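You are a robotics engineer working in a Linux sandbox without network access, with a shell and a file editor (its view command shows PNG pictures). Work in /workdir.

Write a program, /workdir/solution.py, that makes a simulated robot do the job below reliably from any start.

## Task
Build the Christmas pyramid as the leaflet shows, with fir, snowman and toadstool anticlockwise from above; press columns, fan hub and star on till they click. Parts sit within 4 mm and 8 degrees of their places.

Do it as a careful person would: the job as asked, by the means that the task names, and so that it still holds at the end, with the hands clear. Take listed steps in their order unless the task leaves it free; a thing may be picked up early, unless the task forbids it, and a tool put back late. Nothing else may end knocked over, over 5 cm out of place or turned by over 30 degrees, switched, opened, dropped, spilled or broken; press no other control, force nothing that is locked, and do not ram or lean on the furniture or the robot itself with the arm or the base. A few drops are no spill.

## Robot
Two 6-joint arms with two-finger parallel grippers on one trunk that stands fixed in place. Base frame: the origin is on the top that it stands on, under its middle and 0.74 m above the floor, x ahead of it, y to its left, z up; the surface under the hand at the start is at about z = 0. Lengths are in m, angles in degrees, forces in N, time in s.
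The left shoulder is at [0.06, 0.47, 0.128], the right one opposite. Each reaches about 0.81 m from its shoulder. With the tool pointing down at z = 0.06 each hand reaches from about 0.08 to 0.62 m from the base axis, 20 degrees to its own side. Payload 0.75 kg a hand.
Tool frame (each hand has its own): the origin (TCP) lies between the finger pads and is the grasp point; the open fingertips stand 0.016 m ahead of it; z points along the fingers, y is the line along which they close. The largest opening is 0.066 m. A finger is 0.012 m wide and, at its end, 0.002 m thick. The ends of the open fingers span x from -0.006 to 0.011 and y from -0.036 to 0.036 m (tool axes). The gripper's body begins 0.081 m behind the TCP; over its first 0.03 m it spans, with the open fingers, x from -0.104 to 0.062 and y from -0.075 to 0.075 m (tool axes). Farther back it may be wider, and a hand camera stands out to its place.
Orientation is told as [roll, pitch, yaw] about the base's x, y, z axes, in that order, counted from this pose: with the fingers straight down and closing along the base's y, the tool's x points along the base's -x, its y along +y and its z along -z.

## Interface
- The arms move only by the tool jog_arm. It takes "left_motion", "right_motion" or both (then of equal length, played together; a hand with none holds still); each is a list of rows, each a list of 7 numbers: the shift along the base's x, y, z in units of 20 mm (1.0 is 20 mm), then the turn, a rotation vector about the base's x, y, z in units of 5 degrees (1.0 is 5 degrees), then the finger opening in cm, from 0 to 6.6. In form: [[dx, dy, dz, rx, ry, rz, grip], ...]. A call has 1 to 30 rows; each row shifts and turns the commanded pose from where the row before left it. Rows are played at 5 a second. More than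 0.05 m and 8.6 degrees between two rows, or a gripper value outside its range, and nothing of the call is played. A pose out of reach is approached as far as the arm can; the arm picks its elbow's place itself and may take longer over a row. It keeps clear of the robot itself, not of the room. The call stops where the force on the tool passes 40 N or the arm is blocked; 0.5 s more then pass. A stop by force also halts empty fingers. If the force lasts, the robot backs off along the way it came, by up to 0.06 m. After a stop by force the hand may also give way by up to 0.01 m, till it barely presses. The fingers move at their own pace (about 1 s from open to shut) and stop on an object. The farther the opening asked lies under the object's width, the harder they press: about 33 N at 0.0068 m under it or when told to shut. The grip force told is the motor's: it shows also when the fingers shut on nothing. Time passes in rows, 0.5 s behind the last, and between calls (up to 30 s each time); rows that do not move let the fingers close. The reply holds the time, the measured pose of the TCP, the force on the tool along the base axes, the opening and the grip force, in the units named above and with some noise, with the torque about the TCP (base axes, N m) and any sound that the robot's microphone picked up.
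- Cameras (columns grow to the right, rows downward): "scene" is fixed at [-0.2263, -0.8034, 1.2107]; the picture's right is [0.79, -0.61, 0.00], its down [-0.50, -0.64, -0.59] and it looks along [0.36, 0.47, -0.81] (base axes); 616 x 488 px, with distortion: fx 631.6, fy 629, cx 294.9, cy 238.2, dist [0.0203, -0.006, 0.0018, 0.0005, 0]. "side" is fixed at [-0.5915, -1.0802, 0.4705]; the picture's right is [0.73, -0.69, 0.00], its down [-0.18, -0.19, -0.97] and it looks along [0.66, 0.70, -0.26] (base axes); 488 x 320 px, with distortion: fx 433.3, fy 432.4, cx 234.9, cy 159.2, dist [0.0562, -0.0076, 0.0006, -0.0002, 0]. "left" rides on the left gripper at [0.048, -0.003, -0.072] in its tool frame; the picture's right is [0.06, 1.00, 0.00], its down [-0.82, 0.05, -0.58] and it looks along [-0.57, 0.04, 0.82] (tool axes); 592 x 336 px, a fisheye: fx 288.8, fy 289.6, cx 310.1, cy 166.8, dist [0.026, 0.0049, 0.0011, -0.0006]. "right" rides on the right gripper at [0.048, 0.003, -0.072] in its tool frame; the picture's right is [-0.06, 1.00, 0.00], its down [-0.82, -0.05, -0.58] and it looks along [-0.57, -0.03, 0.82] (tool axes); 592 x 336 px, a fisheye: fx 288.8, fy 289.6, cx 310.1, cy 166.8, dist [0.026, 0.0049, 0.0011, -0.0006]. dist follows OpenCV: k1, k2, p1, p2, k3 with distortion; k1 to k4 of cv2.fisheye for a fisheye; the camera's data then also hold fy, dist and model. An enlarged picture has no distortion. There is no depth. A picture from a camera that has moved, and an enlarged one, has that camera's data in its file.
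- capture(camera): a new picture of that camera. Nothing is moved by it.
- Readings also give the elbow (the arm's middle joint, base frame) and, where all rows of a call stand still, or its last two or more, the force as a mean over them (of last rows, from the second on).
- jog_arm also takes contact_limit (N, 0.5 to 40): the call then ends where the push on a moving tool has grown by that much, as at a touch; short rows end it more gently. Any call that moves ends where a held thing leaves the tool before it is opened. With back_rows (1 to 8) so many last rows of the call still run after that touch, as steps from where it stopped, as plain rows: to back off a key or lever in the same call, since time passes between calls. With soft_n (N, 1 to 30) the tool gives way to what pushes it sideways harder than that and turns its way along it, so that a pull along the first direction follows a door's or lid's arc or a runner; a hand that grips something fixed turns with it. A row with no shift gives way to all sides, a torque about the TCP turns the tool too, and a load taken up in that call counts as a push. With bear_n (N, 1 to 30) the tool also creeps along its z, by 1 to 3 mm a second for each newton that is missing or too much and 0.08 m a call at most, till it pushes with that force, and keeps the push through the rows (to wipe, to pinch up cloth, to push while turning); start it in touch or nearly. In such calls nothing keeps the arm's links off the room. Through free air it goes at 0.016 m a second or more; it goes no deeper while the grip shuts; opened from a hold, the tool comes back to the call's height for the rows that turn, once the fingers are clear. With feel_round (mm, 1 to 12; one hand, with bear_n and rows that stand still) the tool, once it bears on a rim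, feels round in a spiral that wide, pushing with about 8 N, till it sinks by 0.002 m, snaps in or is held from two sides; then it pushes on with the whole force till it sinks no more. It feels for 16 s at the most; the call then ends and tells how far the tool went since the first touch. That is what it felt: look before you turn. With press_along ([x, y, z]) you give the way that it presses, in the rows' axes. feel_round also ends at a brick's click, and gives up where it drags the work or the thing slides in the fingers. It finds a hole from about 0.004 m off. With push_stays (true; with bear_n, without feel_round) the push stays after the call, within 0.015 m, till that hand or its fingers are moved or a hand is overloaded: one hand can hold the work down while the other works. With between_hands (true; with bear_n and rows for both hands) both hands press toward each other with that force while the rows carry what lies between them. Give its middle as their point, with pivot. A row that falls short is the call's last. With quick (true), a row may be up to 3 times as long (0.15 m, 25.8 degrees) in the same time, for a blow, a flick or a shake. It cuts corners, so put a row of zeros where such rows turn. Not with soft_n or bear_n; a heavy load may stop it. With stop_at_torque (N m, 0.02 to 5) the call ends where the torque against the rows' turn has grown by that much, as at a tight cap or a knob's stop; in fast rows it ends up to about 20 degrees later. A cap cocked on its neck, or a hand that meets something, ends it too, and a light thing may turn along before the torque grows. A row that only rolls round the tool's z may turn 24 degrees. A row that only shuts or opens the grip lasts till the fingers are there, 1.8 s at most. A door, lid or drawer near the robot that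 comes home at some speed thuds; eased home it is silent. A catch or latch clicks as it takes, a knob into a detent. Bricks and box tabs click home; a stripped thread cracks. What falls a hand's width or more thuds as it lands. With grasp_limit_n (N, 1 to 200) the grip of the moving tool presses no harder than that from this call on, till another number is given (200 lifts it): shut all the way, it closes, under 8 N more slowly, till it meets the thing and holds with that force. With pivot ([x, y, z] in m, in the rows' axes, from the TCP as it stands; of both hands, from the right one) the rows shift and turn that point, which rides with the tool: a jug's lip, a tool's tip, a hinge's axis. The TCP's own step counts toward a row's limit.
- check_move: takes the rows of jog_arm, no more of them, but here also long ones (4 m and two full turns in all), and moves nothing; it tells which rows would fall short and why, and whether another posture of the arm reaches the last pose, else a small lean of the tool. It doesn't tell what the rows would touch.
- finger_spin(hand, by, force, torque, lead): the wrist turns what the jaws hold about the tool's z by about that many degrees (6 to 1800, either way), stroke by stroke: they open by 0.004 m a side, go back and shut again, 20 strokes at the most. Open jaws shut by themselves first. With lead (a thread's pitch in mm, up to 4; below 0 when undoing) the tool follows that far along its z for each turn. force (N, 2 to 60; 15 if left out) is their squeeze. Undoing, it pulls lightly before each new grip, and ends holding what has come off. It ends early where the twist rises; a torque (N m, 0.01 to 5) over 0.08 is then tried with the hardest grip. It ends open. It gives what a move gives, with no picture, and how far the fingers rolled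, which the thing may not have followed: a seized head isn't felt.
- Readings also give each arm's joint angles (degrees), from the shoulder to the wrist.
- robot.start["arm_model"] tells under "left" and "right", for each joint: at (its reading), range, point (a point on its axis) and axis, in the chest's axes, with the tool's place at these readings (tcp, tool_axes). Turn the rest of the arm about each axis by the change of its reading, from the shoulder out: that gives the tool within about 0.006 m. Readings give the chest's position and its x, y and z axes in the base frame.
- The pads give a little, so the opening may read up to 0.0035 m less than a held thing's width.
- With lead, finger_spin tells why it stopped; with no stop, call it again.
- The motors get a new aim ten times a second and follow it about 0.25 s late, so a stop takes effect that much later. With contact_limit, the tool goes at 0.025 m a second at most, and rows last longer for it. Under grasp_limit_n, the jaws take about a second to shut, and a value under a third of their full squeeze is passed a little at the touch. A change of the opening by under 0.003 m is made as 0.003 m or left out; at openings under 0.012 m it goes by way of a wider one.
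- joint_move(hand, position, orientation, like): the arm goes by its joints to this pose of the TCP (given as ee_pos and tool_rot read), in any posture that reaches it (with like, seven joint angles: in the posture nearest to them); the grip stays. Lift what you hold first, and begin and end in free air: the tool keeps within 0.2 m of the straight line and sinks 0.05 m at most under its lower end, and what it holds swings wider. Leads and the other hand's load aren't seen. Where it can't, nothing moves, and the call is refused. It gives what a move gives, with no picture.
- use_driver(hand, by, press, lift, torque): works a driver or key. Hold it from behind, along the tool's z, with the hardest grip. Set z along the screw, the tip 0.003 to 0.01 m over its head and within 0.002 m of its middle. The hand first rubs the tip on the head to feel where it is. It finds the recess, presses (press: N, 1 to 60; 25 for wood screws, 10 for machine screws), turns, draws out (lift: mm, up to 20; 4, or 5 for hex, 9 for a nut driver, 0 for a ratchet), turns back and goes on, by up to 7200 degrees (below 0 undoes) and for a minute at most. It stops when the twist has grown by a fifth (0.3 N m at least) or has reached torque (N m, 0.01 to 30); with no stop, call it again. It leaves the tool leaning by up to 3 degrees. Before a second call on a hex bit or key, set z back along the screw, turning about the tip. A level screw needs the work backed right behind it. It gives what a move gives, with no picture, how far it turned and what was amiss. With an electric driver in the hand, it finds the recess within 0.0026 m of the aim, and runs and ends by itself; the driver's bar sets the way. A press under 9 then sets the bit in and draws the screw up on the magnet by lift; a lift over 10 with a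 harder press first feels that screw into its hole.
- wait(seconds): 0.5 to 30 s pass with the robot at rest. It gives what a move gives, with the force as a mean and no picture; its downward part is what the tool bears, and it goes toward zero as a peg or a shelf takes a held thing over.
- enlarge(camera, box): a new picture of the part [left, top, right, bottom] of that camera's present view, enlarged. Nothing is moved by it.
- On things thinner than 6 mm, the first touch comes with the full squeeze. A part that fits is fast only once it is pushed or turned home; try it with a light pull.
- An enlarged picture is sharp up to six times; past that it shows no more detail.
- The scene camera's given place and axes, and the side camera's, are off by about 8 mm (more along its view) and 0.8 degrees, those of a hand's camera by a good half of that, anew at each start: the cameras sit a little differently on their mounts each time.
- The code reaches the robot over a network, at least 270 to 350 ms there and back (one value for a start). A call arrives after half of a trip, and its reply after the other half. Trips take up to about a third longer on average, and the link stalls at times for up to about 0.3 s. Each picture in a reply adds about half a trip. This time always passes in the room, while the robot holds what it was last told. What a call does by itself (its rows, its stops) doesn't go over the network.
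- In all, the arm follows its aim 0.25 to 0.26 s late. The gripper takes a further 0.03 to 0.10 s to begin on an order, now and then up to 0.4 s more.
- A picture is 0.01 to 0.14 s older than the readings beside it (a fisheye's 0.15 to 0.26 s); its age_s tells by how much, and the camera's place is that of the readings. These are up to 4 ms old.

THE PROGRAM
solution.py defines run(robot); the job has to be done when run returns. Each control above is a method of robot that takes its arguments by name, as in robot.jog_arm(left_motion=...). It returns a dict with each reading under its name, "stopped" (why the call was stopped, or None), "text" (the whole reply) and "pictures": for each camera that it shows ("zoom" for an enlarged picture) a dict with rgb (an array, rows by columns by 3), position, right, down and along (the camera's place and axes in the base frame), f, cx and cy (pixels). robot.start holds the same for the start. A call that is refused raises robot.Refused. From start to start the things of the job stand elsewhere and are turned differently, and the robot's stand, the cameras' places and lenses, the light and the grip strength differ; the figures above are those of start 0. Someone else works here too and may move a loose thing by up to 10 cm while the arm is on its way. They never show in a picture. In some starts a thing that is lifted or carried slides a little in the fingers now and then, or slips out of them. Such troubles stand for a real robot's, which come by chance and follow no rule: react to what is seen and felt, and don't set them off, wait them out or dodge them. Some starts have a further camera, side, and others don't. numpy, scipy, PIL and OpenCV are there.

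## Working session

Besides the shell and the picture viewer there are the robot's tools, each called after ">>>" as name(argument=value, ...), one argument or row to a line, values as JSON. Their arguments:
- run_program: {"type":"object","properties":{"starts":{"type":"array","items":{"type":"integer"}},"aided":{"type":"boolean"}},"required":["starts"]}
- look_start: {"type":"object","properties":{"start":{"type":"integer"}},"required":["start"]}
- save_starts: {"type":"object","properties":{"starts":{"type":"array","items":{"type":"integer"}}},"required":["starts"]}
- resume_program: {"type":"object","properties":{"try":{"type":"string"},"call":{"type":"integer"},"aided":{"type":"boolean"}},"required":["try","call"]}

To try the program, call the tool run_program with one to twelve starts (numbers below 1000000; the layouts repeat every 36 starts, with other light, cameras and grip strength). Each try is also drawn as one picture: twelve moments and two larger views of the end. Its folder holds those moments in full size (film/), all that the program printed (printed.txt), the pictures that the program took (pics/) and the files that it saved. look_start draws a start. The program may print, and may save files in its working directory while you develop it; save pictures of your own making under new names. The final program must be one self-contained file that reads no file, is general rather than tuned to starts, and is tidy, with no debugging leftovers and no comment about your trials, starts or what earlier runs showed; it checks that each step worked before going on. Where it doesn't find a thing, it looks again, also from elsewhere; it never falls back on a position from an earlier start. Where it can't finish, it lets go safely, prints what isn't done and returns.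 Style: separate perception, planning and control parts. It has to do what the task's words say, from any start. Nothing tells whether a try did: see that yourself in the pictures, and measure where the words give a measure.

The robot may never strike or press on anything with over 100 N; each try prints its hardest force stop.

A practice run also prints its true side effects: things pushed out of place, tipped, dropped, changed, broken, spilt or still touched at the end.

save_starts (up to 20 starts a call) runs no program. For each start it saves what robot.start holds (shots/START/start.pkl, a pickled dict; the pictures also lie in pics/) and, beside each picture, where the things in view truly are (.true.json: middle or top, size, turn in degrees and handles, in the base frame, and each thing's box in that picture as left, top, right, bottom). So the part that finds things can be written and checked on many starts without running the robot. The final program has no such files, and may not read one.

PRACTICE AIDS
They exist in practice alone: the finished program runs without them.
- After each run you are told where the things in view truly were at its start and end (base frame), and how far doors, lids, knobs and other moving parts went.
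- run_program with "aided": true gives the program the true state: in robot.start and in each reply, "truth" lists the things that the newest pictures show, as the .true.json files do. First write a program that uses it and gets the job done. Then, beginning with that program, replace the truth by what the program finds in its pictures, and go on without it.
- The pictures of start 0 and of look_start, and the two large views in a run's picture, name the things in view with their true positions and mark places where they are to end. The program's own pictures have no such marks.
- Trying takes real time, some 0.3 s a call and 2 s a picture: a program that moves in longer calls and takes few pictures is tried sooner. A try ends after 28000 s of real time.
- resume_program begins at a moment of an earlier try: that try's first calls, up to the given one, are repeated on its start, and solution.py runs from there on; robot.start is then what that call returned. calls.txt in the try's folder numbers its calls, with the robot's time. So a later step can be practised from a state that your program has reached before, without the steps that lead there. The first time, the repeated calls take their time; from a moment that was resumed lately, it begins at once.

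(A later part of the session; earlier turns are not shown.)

```bash
cd /workdir && ls -la . src dev && wc -l src/*.py
```

```text
.:
total 44
drwxr-xr-x  9 agent agent 4096 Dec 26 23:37 .
drwxr-xr-x 22 root  root  4096 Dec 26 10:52 ..
drwxr-xr-x  3 agent agent 4096 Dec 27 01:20 dev
drwxr-xr-x  2 agent agent 4096 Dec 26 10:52 pics
drwxr-xr-x 43 agent agent 4096 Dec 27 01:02 runs
drwxr-xr-x 22 agent agent 4096 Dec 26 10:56 shots
-rw-r--r--  1 agent agent  545 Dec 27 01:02 solution.py
drwxr-xr-x  2 agent agent 4096 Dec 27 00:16 src
drwxr-xr-x  3 agent agent 4096 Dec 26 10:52 start0
drwxr-xr-x  2 agent agent 4096 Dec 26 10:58 tools

dev:
total 2504
drwxr-xr-x 3 agent agent    4096 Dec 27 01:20 .
drwxr-xr-x 9 agent agent    4096 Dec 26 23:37 ..
drwxr-xr-x 2 agent agent    4096 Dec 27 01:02 __pycache__
-rw-r--r-- 1 agent agent    4659 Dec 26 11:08 base0.py
-rw-r--r-- 1 agent agent    1573 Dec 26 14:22 c1.py
-rw-r--r-- 1 agent agent    2155 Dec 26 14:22 c2.py
-rw-r--r-- 1 agent agent     698 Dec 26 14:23 c3.py
-rw-r--r-- 1 agent agent    1471 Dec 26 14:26 c4.py
-rw-r--r-- 1 agent agent    1131 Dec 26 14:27 c5.py
-rw-r--r-- 1 agent agent  147564 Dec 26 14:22 cal008.pkl
-rw-r--r-- 1 agent agent    1381 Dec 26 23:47 d1.py
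-rw-r--r-- 1 agent agent     321 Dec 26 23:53 d2.py
-rw-r--r-- 1 agent agent     846 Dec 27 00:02 d3.py
-rw-r--r-- 1 agent agent     445 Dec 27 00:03 d4.py
-rw-r--r-- 1 agent agent   22562 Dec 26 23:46 det018.pkl
-rw-r--r-- 1 agent agent    4188 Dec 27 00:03 det_0.pkl
-rw-r--r-- 1 agent agent    4188 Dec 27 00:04 det_1.pkl
-rw-r--r-- 1 agent agent    4188 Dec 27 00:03 det_10.pkl
-rw-r--r-- 1 agent agent    4188 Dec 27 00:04 det_2.pkl
-rw-r--r-- 1 agent agent    4188 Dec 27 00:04 det_3.pkl
-rw-r--r-- 1 agent agent    4188 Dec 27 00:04 det_4.pkl
-rw-r--r-- 1 agent agent    4188 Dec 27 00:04 det_5.pkl
-rw-r--r-- 1 agent agent    4188 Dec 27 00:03 det_7.pkl
-rw-r--r-- 1 agent agent     281 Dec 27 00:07 ed.py
-rw-r--r-- 1 agent agent    2619 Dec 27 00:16 eng.py
-rw-r--r-- 1 agent agent    3286 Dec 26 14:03 ex.py
-rw-r--r-- 1 agent agent    1763 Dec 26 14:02 f_base.py
-rw-r--r-- 1 agent agent    1437 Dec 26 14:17 f_base2.py
-rw-r--r-- 1 agent agent    2337 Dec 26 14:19 f_finger.py
-rw-r--r-- 1 agent agent    1734 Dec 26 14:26 f_finger2.py
-rw-r--r-- 1 agent agent    3031 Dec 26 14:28 f_lathes.py
-rw-r--r-- 1 agent agent    4970 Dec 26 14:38 f_rest.py
-rw-r--r-- 1 agent agent    1431 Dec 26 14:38 f_vane.py
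-rw-r--r-- 1 agent agent    2666 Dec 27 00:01 g1.py
-rw-r--r-- 1 agent agent     357 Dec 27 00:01 g2.py
-rw-r--r-- 1 agent agent     199 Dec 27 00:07 g3.py
-rw-r--r-- 1 agent agent     845 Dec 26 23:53 gmm.py
-rw-r--r-- 1 agent agent    5828 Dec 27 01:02 harness.py
-rw-r--r-- 1 agent agent     434 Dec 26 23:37 k1.py
-rw-r--r-- 1 agent agent    1002 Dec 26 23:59 k2.py
-rw-r--r-- 1 agent agent    1315 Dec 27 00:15 k3.py
-rw-r--r-- 1 agent agent     739 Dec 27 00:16 k4.py
-rw-r--r-- 1 agent agent    1161 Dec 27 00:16 k5.py
-rw-r--r-- 1 agent agent     671 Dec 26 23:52 p1.py
-rw-r--r-- 1 agent agent   53401 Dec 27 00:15 probe_hits.pkl
-rw-r--r-- 1 agent agent    1115 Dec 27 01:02 q1.py
-rw-r--r-- 1 agent agent    1718 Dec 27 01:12 q2.py
-rw-r--r-- 1 agent agent    1937 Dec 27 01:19 q3.py
-rw-r--r-- 1 agent agent    1355 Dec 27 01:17 q4.py
-rw-r--r-- 1 agent agent    1570 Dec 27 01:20 q5.py
-rw-r--r-- 1 agent agent    1190 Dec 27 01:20 q6.py
-rw-r--r-- 1 agent agent       0 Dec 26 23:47 quiet.md
-rw-r--r-- 1 agent agent    2471 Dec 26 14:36 s0.py
-rw-r--r-- 1 agent agent    1089 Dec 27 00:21 s1.py
-rw-r--r-- 1 agent agent    2121 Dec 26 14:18 shapefit.py
-rw-r--r-- 1 agent agent     582 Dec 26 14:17 t1.py
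-rw-r--r-- 1 agent agent    1026 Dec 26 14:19 t2.py
-rw-r--r-- 1 agent agent     247 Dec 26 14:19 t3.py
-rw-r--r-- 1 agent agent 2056518 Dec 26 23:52 tones.pkl
-rw-r--r-- 1 agent agent     420 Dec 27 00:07 v.py

src:
total 160
drwxr-xr-x 2 agent agent  4096 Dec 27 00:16 .
drwxr-xr-x 9 agent agent  4096 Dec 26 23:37 ..
-rw-r--r-- 1 agent agent   383 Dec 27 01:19 00_head.py
-rw-r--r-- 1 agent agent  2271 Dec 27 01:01 10_maths.py
-rw-r--r-- 1 agent agent  4473 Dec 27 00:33 20_mesh.py
-rw-r--r-- 1 agent agent 10078 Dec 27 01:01 30_shapes.py
-rw-r--r-- 1 agent agent  3542 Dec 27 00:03 35_paints.py
-rw-r--r-- 1 agent agent 12856 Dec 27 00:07 40_vision.py
-rw-r--r-- 1 agent agent  9313 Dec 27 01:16 45_detect.py
-rw-r--r-- 1 agent agent  4838 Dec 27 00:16 50_chain.py
-rw-r--r-- 1 agent agent 10654 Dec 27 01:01 55_space.py
-rw-r--r-- 1 agent agent  4418 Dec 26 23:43 58_calibration.py
-rw-r--r-- 1 agent agent  9734 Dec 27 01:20 60_grips.py
-rw-r--r-- 1 agent agent  8667 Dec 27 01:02 70_arm.py
-rw-r--r-- 1 agent agent 11269 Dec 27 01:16 75_bench.py
-rw-r--r-- 1 agent agent 10927 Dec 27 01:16 80_handling.py
-rw-r--r-- 1 agent agent 13803 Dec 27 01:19 90_job.py
    15 src/00_head.py
    94 src/10_maths.py
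    97 src/20_mesh.py
   202 src/30_shapes.py
    62 src/35_paints.py
   254 src/40_vision.py
   190 src/45_detect.py
    98 src/50_chain.py
   209 src/55_space.py
    89 src/58_calibration.py
   186 src/60_grips.py
   177 src/70_arm.py
   216 src/75_bench.py
   220 src/80_handling.py
   295 src/90_job.py
  2404 total
```

```bash
cd /workdir && cat src/00_head.py src/10_maths.py src/50_chain.py src/55_space.py
```

```text
"""Builds the Christmas pyramid with two arms, in the order of the leaflet."""

import copy
from collections import namedtuple
from contextlib import suppress
from functools import cached_property
from itertools import product

import cv2
import numpy as np
from scipy.spatial import ConvexHull
from scipy.spatial.distance import cdist
from scipy.spatial.transform import Rotation


# ----------------------------------------------------------------------------
# Geometry
# ----------------------------------------------------------------------------

MM = 0.001
DEG = np.pi / 180
EX, EY, EZ = np.eye(3)
TOOL_DOWN = np.diag([-1.0, 1.0, -1.0])


def unit(v):
    v = np.asarray(v, float)
    return v / (np.linalg.norm(v, axis=-1, keepdims=True) + 1e-12)


def norm(v):
    return float(np.linalg.norm(v))


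def wrap(angle, period=2 * np.pi):
    return (angle + period / 2) % period - period / 2


def skew(v):
    return np.array([[0, -v[2], v[1]], [v[2], 0, -v[0]], [-v[1], v[0], 0.0]])


def rot(vector):
    """Rotation matrix of a rotation vector."""
    return cv2.Rodrigues(np.asarray(vector, float))[0]


def rotvec(matrix):
    return Rotation.from_matrix(matrix).as_rotvec()


def turn_between(a, b):
    """The shortest rotation that takes direction a to direction b."""
    a, b = unit(a), unit(b)
    axis = np.cross(a, b)
    if norm(axis) < 1e-9:
        axis = np.cross(a, EX if abs(a[0]) < 0.9 else EY)
    return rot(unit(axis) * np.arccos(np.clip(a @ b, -1, 1)))


def angle_between(a, b):
    return float(np.arccos(np.clip(unit(a) @ unit(b), -1, 1)))


def frame(rotation=None, origin=(0, 0, 0)):
    pose = np.eye(4)
    if rotation is not None:
        pose[:3, :3] = rotation
    pose[:3, 3] = origin
    return pose


def upright(origin, yaw=0.0):
    return frame(rot(EZ * yaw), origin)


def turns_about_z(angles):
    return np.array([upright((0, 0, 0), angle) for angle in angles])


def heading(pose):
    return float(np.arctan2(pose[1, 0], pose[0, 0]))


def inverse(pose):
    return frame(pose[:3, :3].T, -pose[:3, :3].T @ pose[:3, 3])


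def apply(pose, points):
    return np.asarray(points, float) @ pose[:3, :3].T + pose[:3, 3]


def shifted(pose, shift):
    return frame(pose[:3, :3], pose[:3, 3] + shift)


def nudged(pose, twist):
    """The pose shifted by twist[:3] and turned about its origin by twist[3:]."""
    return frame(rot(twist[3:]) @ pose[:3, :3], pose[:3, 3] + twist[:3])


def twist_between(start, end):
    return np.r_[end[:3, 3] - start[:3, 3], rotvec(end[:3, :3] @ start[:3, :3].T)]


def polar(radius, angle, z=0.0):
    return np.array([radius * np.cos(angle), radius * np.sin(angle), z])


# ----------------------------------------------------------------------------
# Planning: the arm's joints
# ----------------------------------------------------------------------------

def about(axis, angles):
    """Rotation matrices about the y (1) or z (2) axis."""
    angles = np.asarray(angles, float)
    i, j = ((2, 0), (0, 1))[axis - 1]
    turn = np.zeros(angles.shape + (3, 3))
    turn[..., axis, axis] = 1
    turn[..., i, i] = turn[..., j, j] = np.cos(angles)
    turn[..., j, i] = np.sin(angles)
    turn[..., i, j] = -np.sin(angles)
    return turn


class Chain:
    """Waist, shoulder, elbow and a spherical wrist, measured from the robot's arm model."""

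    AXES = (2, 1, 1, 2, 1, 2)
    SOFTNESS = np.array([3.0, 1.72, 1.58, 5.6, 5.6, 5.6]) * DEG
    HAND_WEIGHT = 10.0
    WIDEST_SWING = 74 * DEG
    PLAY = np.array([0.27, 0.09, 0.13, 0.18, 0.18, 0.18]) * DEG

    def __init__(self, model, chest):
        used = [i for i, axis in enumerate(model["axis"]) if norm(axis) > 0.5]
        points = np.array(model["point"])[used] + chest
        sense = np.array([1.0 if axis == 1 else np.sign(model["axis"][0][2]) for axis in self.AXES])
        self.limits = np.sort(np.array(model["range"])[used] * DEG * sense[:, None], 1)
        self.shoulder = points[1]
        waist, lift = np.array(model["at"])[used][:2] * DEG * sense[:2]
        self.upper = (points[2] - points[1]) @ about(2, waist) @ about(1, lift) * [1, 0, 1]
        self.fore = norm(points[4] - points[2])
        self.hand = norm(np.array(model["tcp"]) + chest - points[4])

    def links(self, joints):
        """Axes of the joints, the points that they pass through, and the pose of the tool."""
        turn, turns = np.eye(3), []
        for axis, angle in zip(self.AXES, joints):
            turn = turn @ about(axis, angle)
            turns.append(turn)
        elbow = self.shoulder + turns[1] @ self.upper
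        wrist = elbow + turns[2][:, 2] * self.fore
        axes = np.array([each[:, axis] for each, axis in zip(turns, self.AXES)])
        points = np.array([self.shoulder, self.shoulder, elbow, wrist, wrist, wrist])
        return axes, points, frame(turn, wrist + turn[:, 2] * self.hand)

    def forward(self, joints):
        return self.links(joints)[2]

    def jacobian(self, joints):
        axes, points, tool = self.links(joints)
        return np.c_[np.cross(axes, tool[:3, 3] - points), axes].T

    def solve(self, pose):
        """Joint angles for tool poses, elbow up; NaN where the arm is too short."""
        reach = pose[..., :3, 3] - self.hand * pose[..., :3, 2] - self.shoulder
        waist = np.arctan2(reach[..., 1], reach[..., 0])
        length, upper = np.linalg.norm(reach, axis=-1), norm(self.upper)
        slant = np.arctan2(np.hypot(reach[..., 0], reach[..., 1]), reach[..., 2])
        crook = np.arctan2(self.upper[0], self.upper[2])
        with np.errstate(invalid="ignore"):
            lift = slant - crook - np.arccos((upper ** 2 + length ** 2 - self.fore ** 2) / (2 * upper * length))
            bend = crook + np.arccos((length ** 2 - upper ** 2 - self.fore ** 2) / (2 * upper * self.fore))
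        rest = np.swapaxes(about(2, waist) @ about(1, lift + bend), -1, -2) @ pose[..., :3, :3]
        return np.stack([waist, lift, bend, np.arctan2(rest[..., 1, 2], rest[..., 0, 2]),
                         np.arccos(np.clip(rest[..., 2, 2], -1, 1)),
                         np.arctan2(rest[..., 2, 1], -rest[..., 2, 0])], -1)

    def leeway(self, joints):
        """Least distance of any joint from its stop or from a singular posture (radians)."""
        low, high = self.limits.T.copy()
        low[2], low[4] = 16 * DEG, 10 * DEG
        low[3], high[3] = -130 * DEG, 130 * DEG
        waist = 6 * (self.WIDEST_SWING - np.abs(joints[..., 0]))
        return np.nan_to_num(np.minimum(np.minimum(joints - low, high - joints).min(-1), waist), nan=-1.0)

    def line(self, start, end):
        """Postures that take the tool straight from one pose to another."""
        twist = twist_between(start, end)
        shares = np.linspace(0, 1, 2 + int(norm(twist[:3]) / 0.015))
        return self.solve(np.array([nudged(start, twist * share) for share in shares]))

    def give(self, joints, push=0.0):
        """How far each joint yields to the arm's weight and to a downward push (N), and to friction."""
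        axes, points, tool = self.links(joints)

        def moment(weight_at):
            arm = weight_at - points
            return axes[:, 1] * arm[:, 0] - axes[:, 0] * arm[:, 1]

        load = moment(apply(tool, EZ * -0.138)) - push / self.HAND_WEIGHT * moment(apply(tool, EZ * 0.009))
        load[1:2] += 0.56 * moment(points[2])[1:2]
        load[1:3] += 0.23 * moment(points[3])[1:3]
        sag = load * self.SOFTNESS
        return sag, self.PLAY + 0.49 * np.abs(sag)

# ----------------------------------------------------------------------------
# Planning: keeping clear
# ----------------------------------------------------------------------------

def balls(points, radius):
    points = np.reshape(points, (-1, 3))
    return np.c_[points, np.broadcast_to(radius, len(points))]


def beads(start, end, radius):
    """A rod as a string of balls."""
    return balls(np.linspace(start, end, 2 + int(norm(np.subtract(end, start)) / radius * 1.5)), radius)


def stand_balls(chains):
    """The robot's mast and the feet of its arms."""
    parts = [beads((0, 0, 0.03), (0, 0, 0.1), 0.047), beads((0, 0, 0.1), (-0.2, 0, 0.53), 0.042),
             balls([polar(0.035, k * 45 * DEG, 0.02) for k in range(8)], 0.022)]
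    for chain in chains:
        foot = chain.shoulder * [1, 1, 0]
        parts += [balls([foot + polar(0.1, k * 7.5 * DEG) for k in range(48)], 0.012),
                  balls([foot + polar(0.05, k * 20 * DEG, z) for k in range(18) for z in (0.03, 0.058)], 0.022),
                  balls(chain.shoulder - EZ * 0.012, 0.095)]
    return np.vstack(parts)


def arm_balls(chain, joints):
    """A whole arm as an obstacle for the other."""
    _, points, tool = chain.links(joints)
    return np.vstack([beads(points[1], points[2], 0.045), beads(points[2], points[3], 0.04),
                      beads(points[3], tool[:3, 3], 0.045),
                      beads(*apply(tool, [(0, -0.06, -0.08), (0, 0.06, -0.08)]), 0.03),
                      beads(*apply(tool, [(-0.085, 0, -0.115), (0.045, 0, -0.09)]), 0.04)])


def planes_of(corners):
    """Outward planes of a six-sided piece given by two rings of four corners."""
    a, b, c = corners[[[0, 4, 0, 1, 2, 3], [1, 5, 1, 2, 3, 0], [2, 6, 5, 6, 7, 4]],]
    normals = unit(np.cross(b - a, c - a))
    normals *= np.sign(np.sum(normals * (a - corners.mean(0)), 1))[:, None]
    return np.c_[normals, -np.sum(normals * a, 1)]


class Hand:
    """The gripper at one opening, and the box round what it holds, in the tool's frame."""

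    def __init__(self, gap, load=None):
        pieces = [(piece + EY * gap / 2) * [1, side, 1] for piece in FINGER for side in (1, -1)] + PALM
        slack = [0, 0, 2, 2, 3, 3] + [4] * len(PALM)
        if load is not None:
            pieces, slack = pieces + [apply(load.pose, load.kind.box)], slack + [0]
        self.corners = np.vstack(pieces)
        self.slack = np.array(slack, np.float32) * MM
        self.planes = np.stack([planes_of(piece) for piece in pieces], 1).reshape(-1, 4).astype(np.float32)

    def distances(self, points):
        heights = self.planes[:, :3] @ points.T.astype(np.float32) + self.planes[:, 3:]
        return (heights.reshape(6, len(self.slack), -1).max(0) - self.slack[:, None]).min(0)


class Space:
    """What one arm has to keep clear of: balls on the skin of things, and a floor."""

    HORIZON = 0.05
    WAYS_OUT = unit([EZ] + [polar(1, k * 45 * DEG, rise) for k in range(8) for rise in (0.2, 1.2)])

    def __init__(self, chain, things, fixed, floor=0.0, focus=()):
        self.chain, self.floor, self.things = chain, floor, list(things)
        parts = [fixed]
        for thing in things:
            coarse = apply(thing.pose, thing.kind.coarse)
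            if any(norm(point - thing.middle) < thing.kind.radius + 0.06 for point in focus):
                fine = apply(thing.pose, thing.kind.fine)
                parts.append(balls(fine[cdist(fine, focus).min(1) < 0.06], 0.0))
                coarse = coarse[cdist(coarse, focus).min(1) > 0.055]
            parts.append(balls(coarse, 2 * MM))
        self.balls = np.vstack(parts).astype(np.float32)
        self.low, self.high = self.balls[:, :3] - self.balls[:, 3:], self.balls[:, :3] + self.balls[:, 3:]
        self.tall = self.balls[self.high[:, 2] > 0.13]

    def clearance(self, hand, joints):
        """Least distance of hand and forearm from anything."""
        _, points, tool = self.chain.links(joints)
        corners = apply(tool, hand.corners)
        low, high = corners.min(0), corners.max(0)
        near = np.all((self.high > low - self.HORIZON) & (self.low < high + self.HORIZON), 1)
        near = np.vstack([self.balls[near], beads(points[1], points[2], 0.07)])
        to_hand = hand.distances((near[:, :3] - tool[:3, 3]) @ tool[:3, :3]) - near[:, 3]
        forearm = beads(points[2], points[3], 0.04)
        to_arm = cdist(forearm[:, :3], self.tall[:, :3]).min(0) - self.tall[:, 3] - 0.04
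        to_floor = (corners[:, 2].reshape(-1, 8).min(1) - hand.slack).min() - self.floor
        return float(min(self.HORIZON, to_floor, to_hand.min(), to_arm.min()))

    def sweep(self, hand, start, end):
        """How far the fastest corner of the hand travels."""
        track = [apply(self.chain.forward(joints), hand.corners) for joints in np.linspace(start, end, 5)]
        return np.linalg.norm(np.diff(track, axis=0), axis=2).max(1).sum()

    def passable(self, hand, start, end, margin):
        """Whether a straight way keeps the margin, which may shrink toward an end that is tighter."""
        length = self.sweep(hand, start, end) + 1e-6
        first, last = (self.clearance(hand, joints) - 1.5 * MM for joints in (start, end))
        gone = 0.0
        while gone < length:
            need = min(margin, min(first, 0.7 * first) + 0.12 * gone, min(last, 0.7 * last) + 0.12 * (length - gone))
            spare = self.clearance(hand, start + (end - start) * gone / length) - need
            if spare < 0:
                return False
            gone += spare + max(0.5 * need, 3 * MM)
        return True

    def escape(self, hand, joints, margin):
        """Postures that lead step by step from a tight place into the open."""
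        way = [joints]
        for _ in range(6):
            room = self.clearance(hand, way[-1])
            if room > 1.2 * margin:
                break
            tool = self.chain.forward(way[-1])
            steps = self.chain.solve(np.array([shifted(tool, 0.022 * direction) for direction in self.WAYS_OUT]))
            gains = [(self.clearance(hand, step) + 4 * MM * direction[2], number)
                     for number, (step, direction) in enumerate(zip(steps, self.WAYS_OUT)) if self.chain.leeway(step) > 0]
            free = (steps[number] for _, number in sorted(gains, reverse=True) if all(
                self.clearance(hand, between) > min(room, 6 * MM) - 1.5 * MM
                for between in np.linspace(way[-1], steps[number], 5)[1:]))
            step = next(free, None)
            if step is None:
                break
            way.append(step)
        return way

    def exits(self, hand, joints, margin):
        """Postures in the open that can be reached straight from this one."""
        tool = self.chain.forward(joints)
        shifts = [up * EZ - back * tool[:3, 2] for up, back in ((0.05, 0), (0.03, 0.05), (0.11, 0), (0.08, 0.1))]
        others = [self.chain.solve(shifted(tool, shift)) for shift in shifts]
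        others += [joints - np.eye(6)[1] * lift * DEG for lift in (12, 26)]
        return [joints] + [other for other in others if self.chain.leeway(other) > 0
                           and self.clearance(hand, other) > margin and self.passable(hand, joints, other, margin)]

    def open_route(self, hand, start, goal, margin):
        if self.passable(hand, start, goal, margin):
            return [start, goal]
        ways, entries = [], self.exits(hand, goal, margin)
        for out in self.exits(hand, start, margin):
            for back in entries:
                ways.append([start, out, back, goal])
                for share in (0.15, 0.5, 0.85):
                    for lift in (-12, -30):
                        over = out + (back - out) * share
                        over[1:3] = np.array([lift, 70 - lift]) * DEG
                        ways.append([start, out, over, back, goal])
        ways.sort(key=lambda way: sum(travel(a, b) for a, b in zip(way, way[1:])))
        for way in ways[1:120]:
            if (all(self.clearance(hand, over) > margin for over in way[2:-2])
                    and all(self.passable(hand, a, b, margin) for a, b in zip(way[1:-2], way[2:-1]))):
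                return way
        return None

    def route(self, hand, start, goal):
        """Waypoints from start to goal in the joints, or None."""
        for margin in (0.022, 0.013, 0.007):
            if self.passable(hand, start, goal, margin):
                return [start, goal]
            out, back = self.escape(hand, start, margin), self.escape(hand, goal, margin)
            way = self.open_route(hand, out[-1], back[-1], margin)
            if way is not None:
                return out[:-1] + way + back[-2::-1]
        return None


def travel(start, end):
    """A measure of how long a move between postures takes, in rows."""
    return np.linalg.norm((end - start) / (np.array([4.5, 4.5, 6, 8, 8, 8]) * DEG), axis=-1)


# ----------------------------------------------------------------------------
# Planning: where to look from
# ----------------------------------------------------------------------------

LOOK_TURNS = np.array([rot(polar(lean * DEG, bearing * DEG)) @ rot(EZ * roll * DEG) @ TOOL_DOWN
                       for lean in (0, 14, 28, 42, 56) for bearing in range(0, 360, 30 if lean else 360)
                       for roll in range(0, 360, 30)])


def viewpoints(chain, mount, target, distances, raised):
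    """Postures that put the target that far above the middle of the picture, with their lines of sight."""
    sights = LOOK_TURNS @ mount[:3, :3] @ [0, -np.sin(raised), np.cos(raised)]
    poses = np.tile(np.eye(4), (len(distances), len(sights), 1, 1))
    poses[..., :3, :3] = LOOK_TURNS
    poses[..., :3, 3] = target - np.multiply.outer(distances, sights) - LOOK_TURNS @ mount[:3, 3]
    joints = chain.solve(poses)
    good = (chain.leeway(joints) > 8 * DEG) & (joints[..., 2] > 35 * DEG)
    return joints[good], np.multiply.outer(distances, sights)[good]


def share_in_sight(space, eye, points, ignore=()):
    """The share of these points that no other thing hides from the eye."""
    rays, ranges = unit(points - eye), np.linalg.norm(points - eye, axis=1)
    clear = np.ones(len(points), bool)
    for thing in space.things:
        towards = thing.middle - eye
        if thing not in ignore and np.any(towards @ towards - (rays @ towards) ** 2 < thing.kind.radius ** 2):
            for mesh in thing.kind.meshes:
                hit, distance, _ = mesh.cast(apply(inverse(thing.pose), eye), rays @ thing.pose[:3, :3])
                clear[hit[distance < ranges[hit] - 2 * MM]] = False
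    return clear.mean()
```

```bash
cd /workdir && cat src/60_grips.py
```

```text
# ----------------------------------------------------------------------------
# Planning: how to hold a part, and by which way to bring it to its place
# ----------------------------------------------------------------------------

PAD_X, TIP_Z = 3.8 * MM, 16.3 * MM
EYE_IN_TOOL = np.array([0.048, 0, -0.072])
STANDOFF = 0.06


class Grip:
    """The tool's pose in a part's frame, with the openings before, in and after the hold."""

    def __init__(self, point, closing, along, width, bite, cost, rough):
        axes = np.c_[np.cross(closing, along), closing, along]
        self.pad = np.array([PAD_X, 0, TIP_Z - bite])
        self.pose = frame(axes, point - axes @ self.pad)
        seen_from_above = np.exp(-(angle_between(apply(self.pose, EYE_IN_TOOL) - point, EZ) / (24 * DEG)) ** 2)
        self.point, self.width, self.cost, self.rough = point, width, cost + 1.5 * seen_from_above, rough
        self.wide = min(WIDEST, width + (8 if rough else 11) * MM)
        self.hand = Hand(self.wide)

    def suits(self, kind):
        """Whether the hand, shut on the part, touches it with the pads alone."""
        points = apply(inverse(self.pose), kind.fine)
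        pads = points[:, 2] > -12 * MM
        distances = Hand(self.width).distances(points)
        return distances[pads].min() > -0.4 * MM and distances[~pads].min(initial=1) > 0.5 * MM


def pinches(point, width, bite, cost=0.0, closings=(EY,), down=-EZ, rough=False):
    """Grips on one spot (mm) at all tilts; the fingertips reach past that spot by the bite.

    A rough grip is good for moving a part on the table, but not for fitting it."""
    return [Grip(np.array(point) * MM, closing, rot(closing * tilt) @ down, width * MM, bite * MM,
                 cost + 0.8 * tilt ** 2, rough)
            for closing in closings for tilt in np.arange(-90, 91, 10) * DEG if not rough or abs(tilt) < 45 * DEG]


def rough_pinches(kind, point, roll, cost):
    """Grips across a part that lies on the table, rolled about its x, as wide as the part is there."""
    closing, down = rot(EX * roll * DEG) @ EY, rot(EX * roll * DEG) @ -EZ
    breadth = (kind.fine[np.abs(kind.fine[:, 0] - point[0] * MM) < 8 * MM] - np.array(point) * MM) @ closing
    bite = min(6.0, apply(kind.rests[0], np.array(point) * MM)[2] / MM - 2.5)
    return pinches(point, 2 * breadth.max() / MM, bite, cost, (closing, -closing), down, rough=True)


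GRIPS = {kind: [grip for grip in grips if grip.suits(kind)] for kind, grips in {
    TURNTABLE: pinches((0, 0, 80), 12.9, 9) + pinches((0, 0, 58), 12.9, 9, 0.3),
    FIR: pinches((0, 0, 26.8), 21.8, 8),
    SNOWMAN: pinches((0, 0, 48), 13.8, 4) + pinches((0, 0, 40), 21.7, 9, 0.5),
    TOADSTOOL: pinches((0, 0, 26.6), 28, 8),
    COLUMN: pinches((0, 0, 98), 19.8, 9) + pinches((0, 0, 47.6), 18.1, 9, 1.0),
    TAPER: pinches((0, 0, 48), 13.7, 9) + pinches((0, 0, 36), 13.7, 6, 0.5),
    YOKE: pinches((26, 0, 7.5), 13.2, 3.5, 0, (EY, -EY)) + pinches((42, 0, 7.5), 13.2, 3.5, 0.5, (EY, -EY)),
    HUB: pinches((0, 0, 12), 57.3, 7),
    VANE: pinches((10, 0, 8.5), 9.8, 4, 0, (EY, -EY)) + pinches((15, 0, 7), 9.8, 5, 0.3, (EY, -EY))
    + rough_pinches(VANE, (42, 0, 6), 33, 1.5) + rough_pinches(VANE, (58, 0, 6), 35, 2.5)
    + rough_pinches(VANE, (15, 0, 6), 40, 3.0) + rough_pinches(VANE, (15, 0, 6), 18, 2.0)
    + pinches((13.25, -2.5, 9.5), 36.5, 1.5, 3.0, (EX, -EX), rot(EX * 30 * DEG) @ -EZ, rough=True),
    STAR: pinches((0, 0, 8.5), 17.9, 4, 0, (EX, EY)) + pinches((0, 0, 21.5), 22.2, -0.7, 0.5, (EX,))
    + pinches((0, 0, 33.7), 10, 9, 1.0),
}.items()}


def backed(tool, distance=STANDOFF):
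    """Tool poses drawn back along their own axis."""
    return tool @ frame(None, EZ * -distance)


def raised(tool, height):
    return frame(None, EZ * height) @ tool


def strain(chain, joints):
    """How ill postures suit fine work; infinite where they cannot be taken."""
    stretch = np.maximum(62 * DEG - joints[..., 2], 0) / (12 * DEG)
    straight = np.maximum(30 * DEG - joints[..., 4], 0) / (12 * DEG)
    twist = joints[..., 3] / (70 * DEG)
    return np.where(chain.leeway(joints) > 6 * DEG, stretch ** 2 + straight ** 2 + twist ** 2, np.inf)


class Holds:
    """All ways for one arm to hold a part at some poses; their room is checked only on demand."""

    def __init__(self, arm, kind, poses, spaces, rise):
        self.arm, self.spaces, self.rise, chain = arm, spaces, rise, arm.chain
        spins = turns_about_z(np.arange(0, 360 / kind.folds, 15) * DEG if kind in (TURNTABLE, HUB) else [0])
        self.grips = GRIPS[kind] * len(spins)
        in_part = np.array([spin @ grip.pose for spin in spins for grip in GRIPS[kind]])
        self.tools = np.array(poses)[:, None, None] @ turns_about_z(kind.turns) @ in_part[:, None]
        self.costs = strain(chain, chain.solve(self.tools)) + np.array([[grip.cost] for grip in self.grips]) / 2
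        for other in (backed(self.tools), raised(self.tools, rise)):
            self.costs += 0.2 * strain(chain, chain.solve(other))
        for tool in arm.shunned:
            apart = (self.tools - tool)[..., :3, :] / [0.6, 0.6, 0.6, 0.04]
            self.costs += 5 * np.exp(-np.sum(apart ** 2, (-2, -1)))
        if not kind.folds:
            self.costs += (self.tools[..., 2, 1] / 0.2) ** 2
        for number, grip in enumerate(self.grips):
            hand, tools = grip.hand, self.tools[:, number]
            heights = tools[..., 2, :3] @ hand.corners.T + tools[..., 2, 3:] - np.repeat(hand.slack, 8)
            self.costs[:, number][heights.min(-1) < 1.2 * MM] = np.inf
        self.checked = np.zeros(self.costs.shape, bool)

    def bar_rough(self):
        self.costs[:, [grip.rough for grip in self.grips]] = np.inf
        return self

    @property
    def least(self):
        return self.costs.min(2)

    def tool(self, pose, grip):
        return self.tools[pose, grip, self.costs[pose, grip].argmin()]

    def settled(self, pose, grip):
        """Check the room for the cheapest turn of this hold; True if that was known already."""
        index = pose, grip, self.costs[pose, grip].argmin()
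        if self.checked[index]:
            return True
        self.checked[index] = True
        tool, hand, room = self.tools[index], self.grips[grip].hand, np.inf
        for other, extra in ((tool, 0), (backed(tool), 4 * MM), (raised(tool, self.rise), 0),
                             (backed(tool, STANDOFF / 2), 0), (raised(tool, self.rise / 2), 0)):
            room = min(room, self.spaces[pose].clearance(hand, self.arm.chain.solve(other)) - extra)
            if room < 1 * MM:
                break
        self.costs[index] += np.inf if room < 1 * MM else (max(7 * MM - room, 0) / (4 * MM)) ** 2
        return False


Leg = namedtuple("Leg", "arm grip pick place goal cost")


def first_leg(*layers):
    """The first leg of the cheapest way from a start, by way of any stops, to one of the ends; or None.

    Each layer lists both arms' holds at its poses. A leg keeps its arm and its grip."""
    for _ in range(5000):
        tables = [np.array([holds.least for holds in layer]) for layer in layers]
        onward = [np.zeros(tables[-1].shape[1])]
        for here, there in zip(tables[-2::-1], tables[::-1]):
            onward.insert(0, (here + (there + onward[0][:, None]).min(1, keepdims=True)).min((0, 2)))
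        if np.isinf(onward[0][0]):
            break
        way, pose = [], 0
        for number in range(len(layers) - 1):
            costs = tables[number][:, pose, None] + tables[number + 1] + onward[number + 1][:, None]
            side, goal, grip = np.unravel_index(costs.argmin(), costs.shape)
            way += [(layers[number][side], pose, grip), (layers[number + 1][side], goal, grip)]
            pose = goal
        if all(holds.settled(pose, grip) for holds, pose, grip in [way[0]] + way[:0:-1]):
            (start, _, grip), (end, goal, _) = way[:2]
            return Leg(start.arm, start.grips[grip], start.tool(0, grip), end.tool(goal, grip), goal, onward[0][0])
    return None


def leg_down(stops, grip):
    """The cheapest way to put down a part that is held with this grip, or None."""
    stops.costs[:, [other is not grip for other in stops.grips]] = np.inf
    for _ in range(4000):
        goal, number = np.unravel_index(stops.least.argmin(), stops.least.shape)
        if np.isinf(stops.least[goal, number]):
            break
        if stops.settled(goal, number):
            return Leg(stops.arm, grip, None, stops.tool(goal, number), goal, stops.least[goal, number])
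    return None


def stopping_poses(part, things, stand):
    """Poses on free spots of the table where a part can be put down and taken anew."""
    kind = part.kind
    taken = np.vstack([stand[:, :3]] + [apply(thing.pose, thing.kind.coarse) for thing in things if thing is not part])
    spots = np.mgrid[0.14:0.5:0.02, -0.44:0.45:0.02, 0:1].reshape(3, -1).T
    rests = {VANE: VANE.rests[:1], STAR: [STAR.rests[0], np.eye(4)]}.get(kind, [np.eye(4)])
    breadth = np.hypot(*(apply(rests[0], kind.verts) - apply(rests[0], kind.middle))[:, :2].T).max()
    room = np.minimum(cdist(spots[:, :2], taken[:, :2]).min(1) - breadth, 0.07)
    chosen = []
    for wanted in (part.middle, (0.3, 0.25, 0), (0.3, -0.25, 0), (0.22, 0.1, 0), (0.22, -0.1, 0), (0.4, 0.1, 0)):
        best = np.argmax(4 * room - np.linalg.norm(spots - wanted, axis=1))
        if room[best] > 0.015 and best not in chosen:
            chosen.append(best)
    yaws = np.arange(0, 360, 20) * DEG if kind in (VANE, STAR) else np.arange(0, 120, 20) * DEG if kind.folds else [0.0]
    return [upright(spots[index], yaw) @ shifted(rest, -apply(rest, kind.middle) * [1, 1, 0])
            for index in chosen for rest in rests for yaw in yaws]
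```

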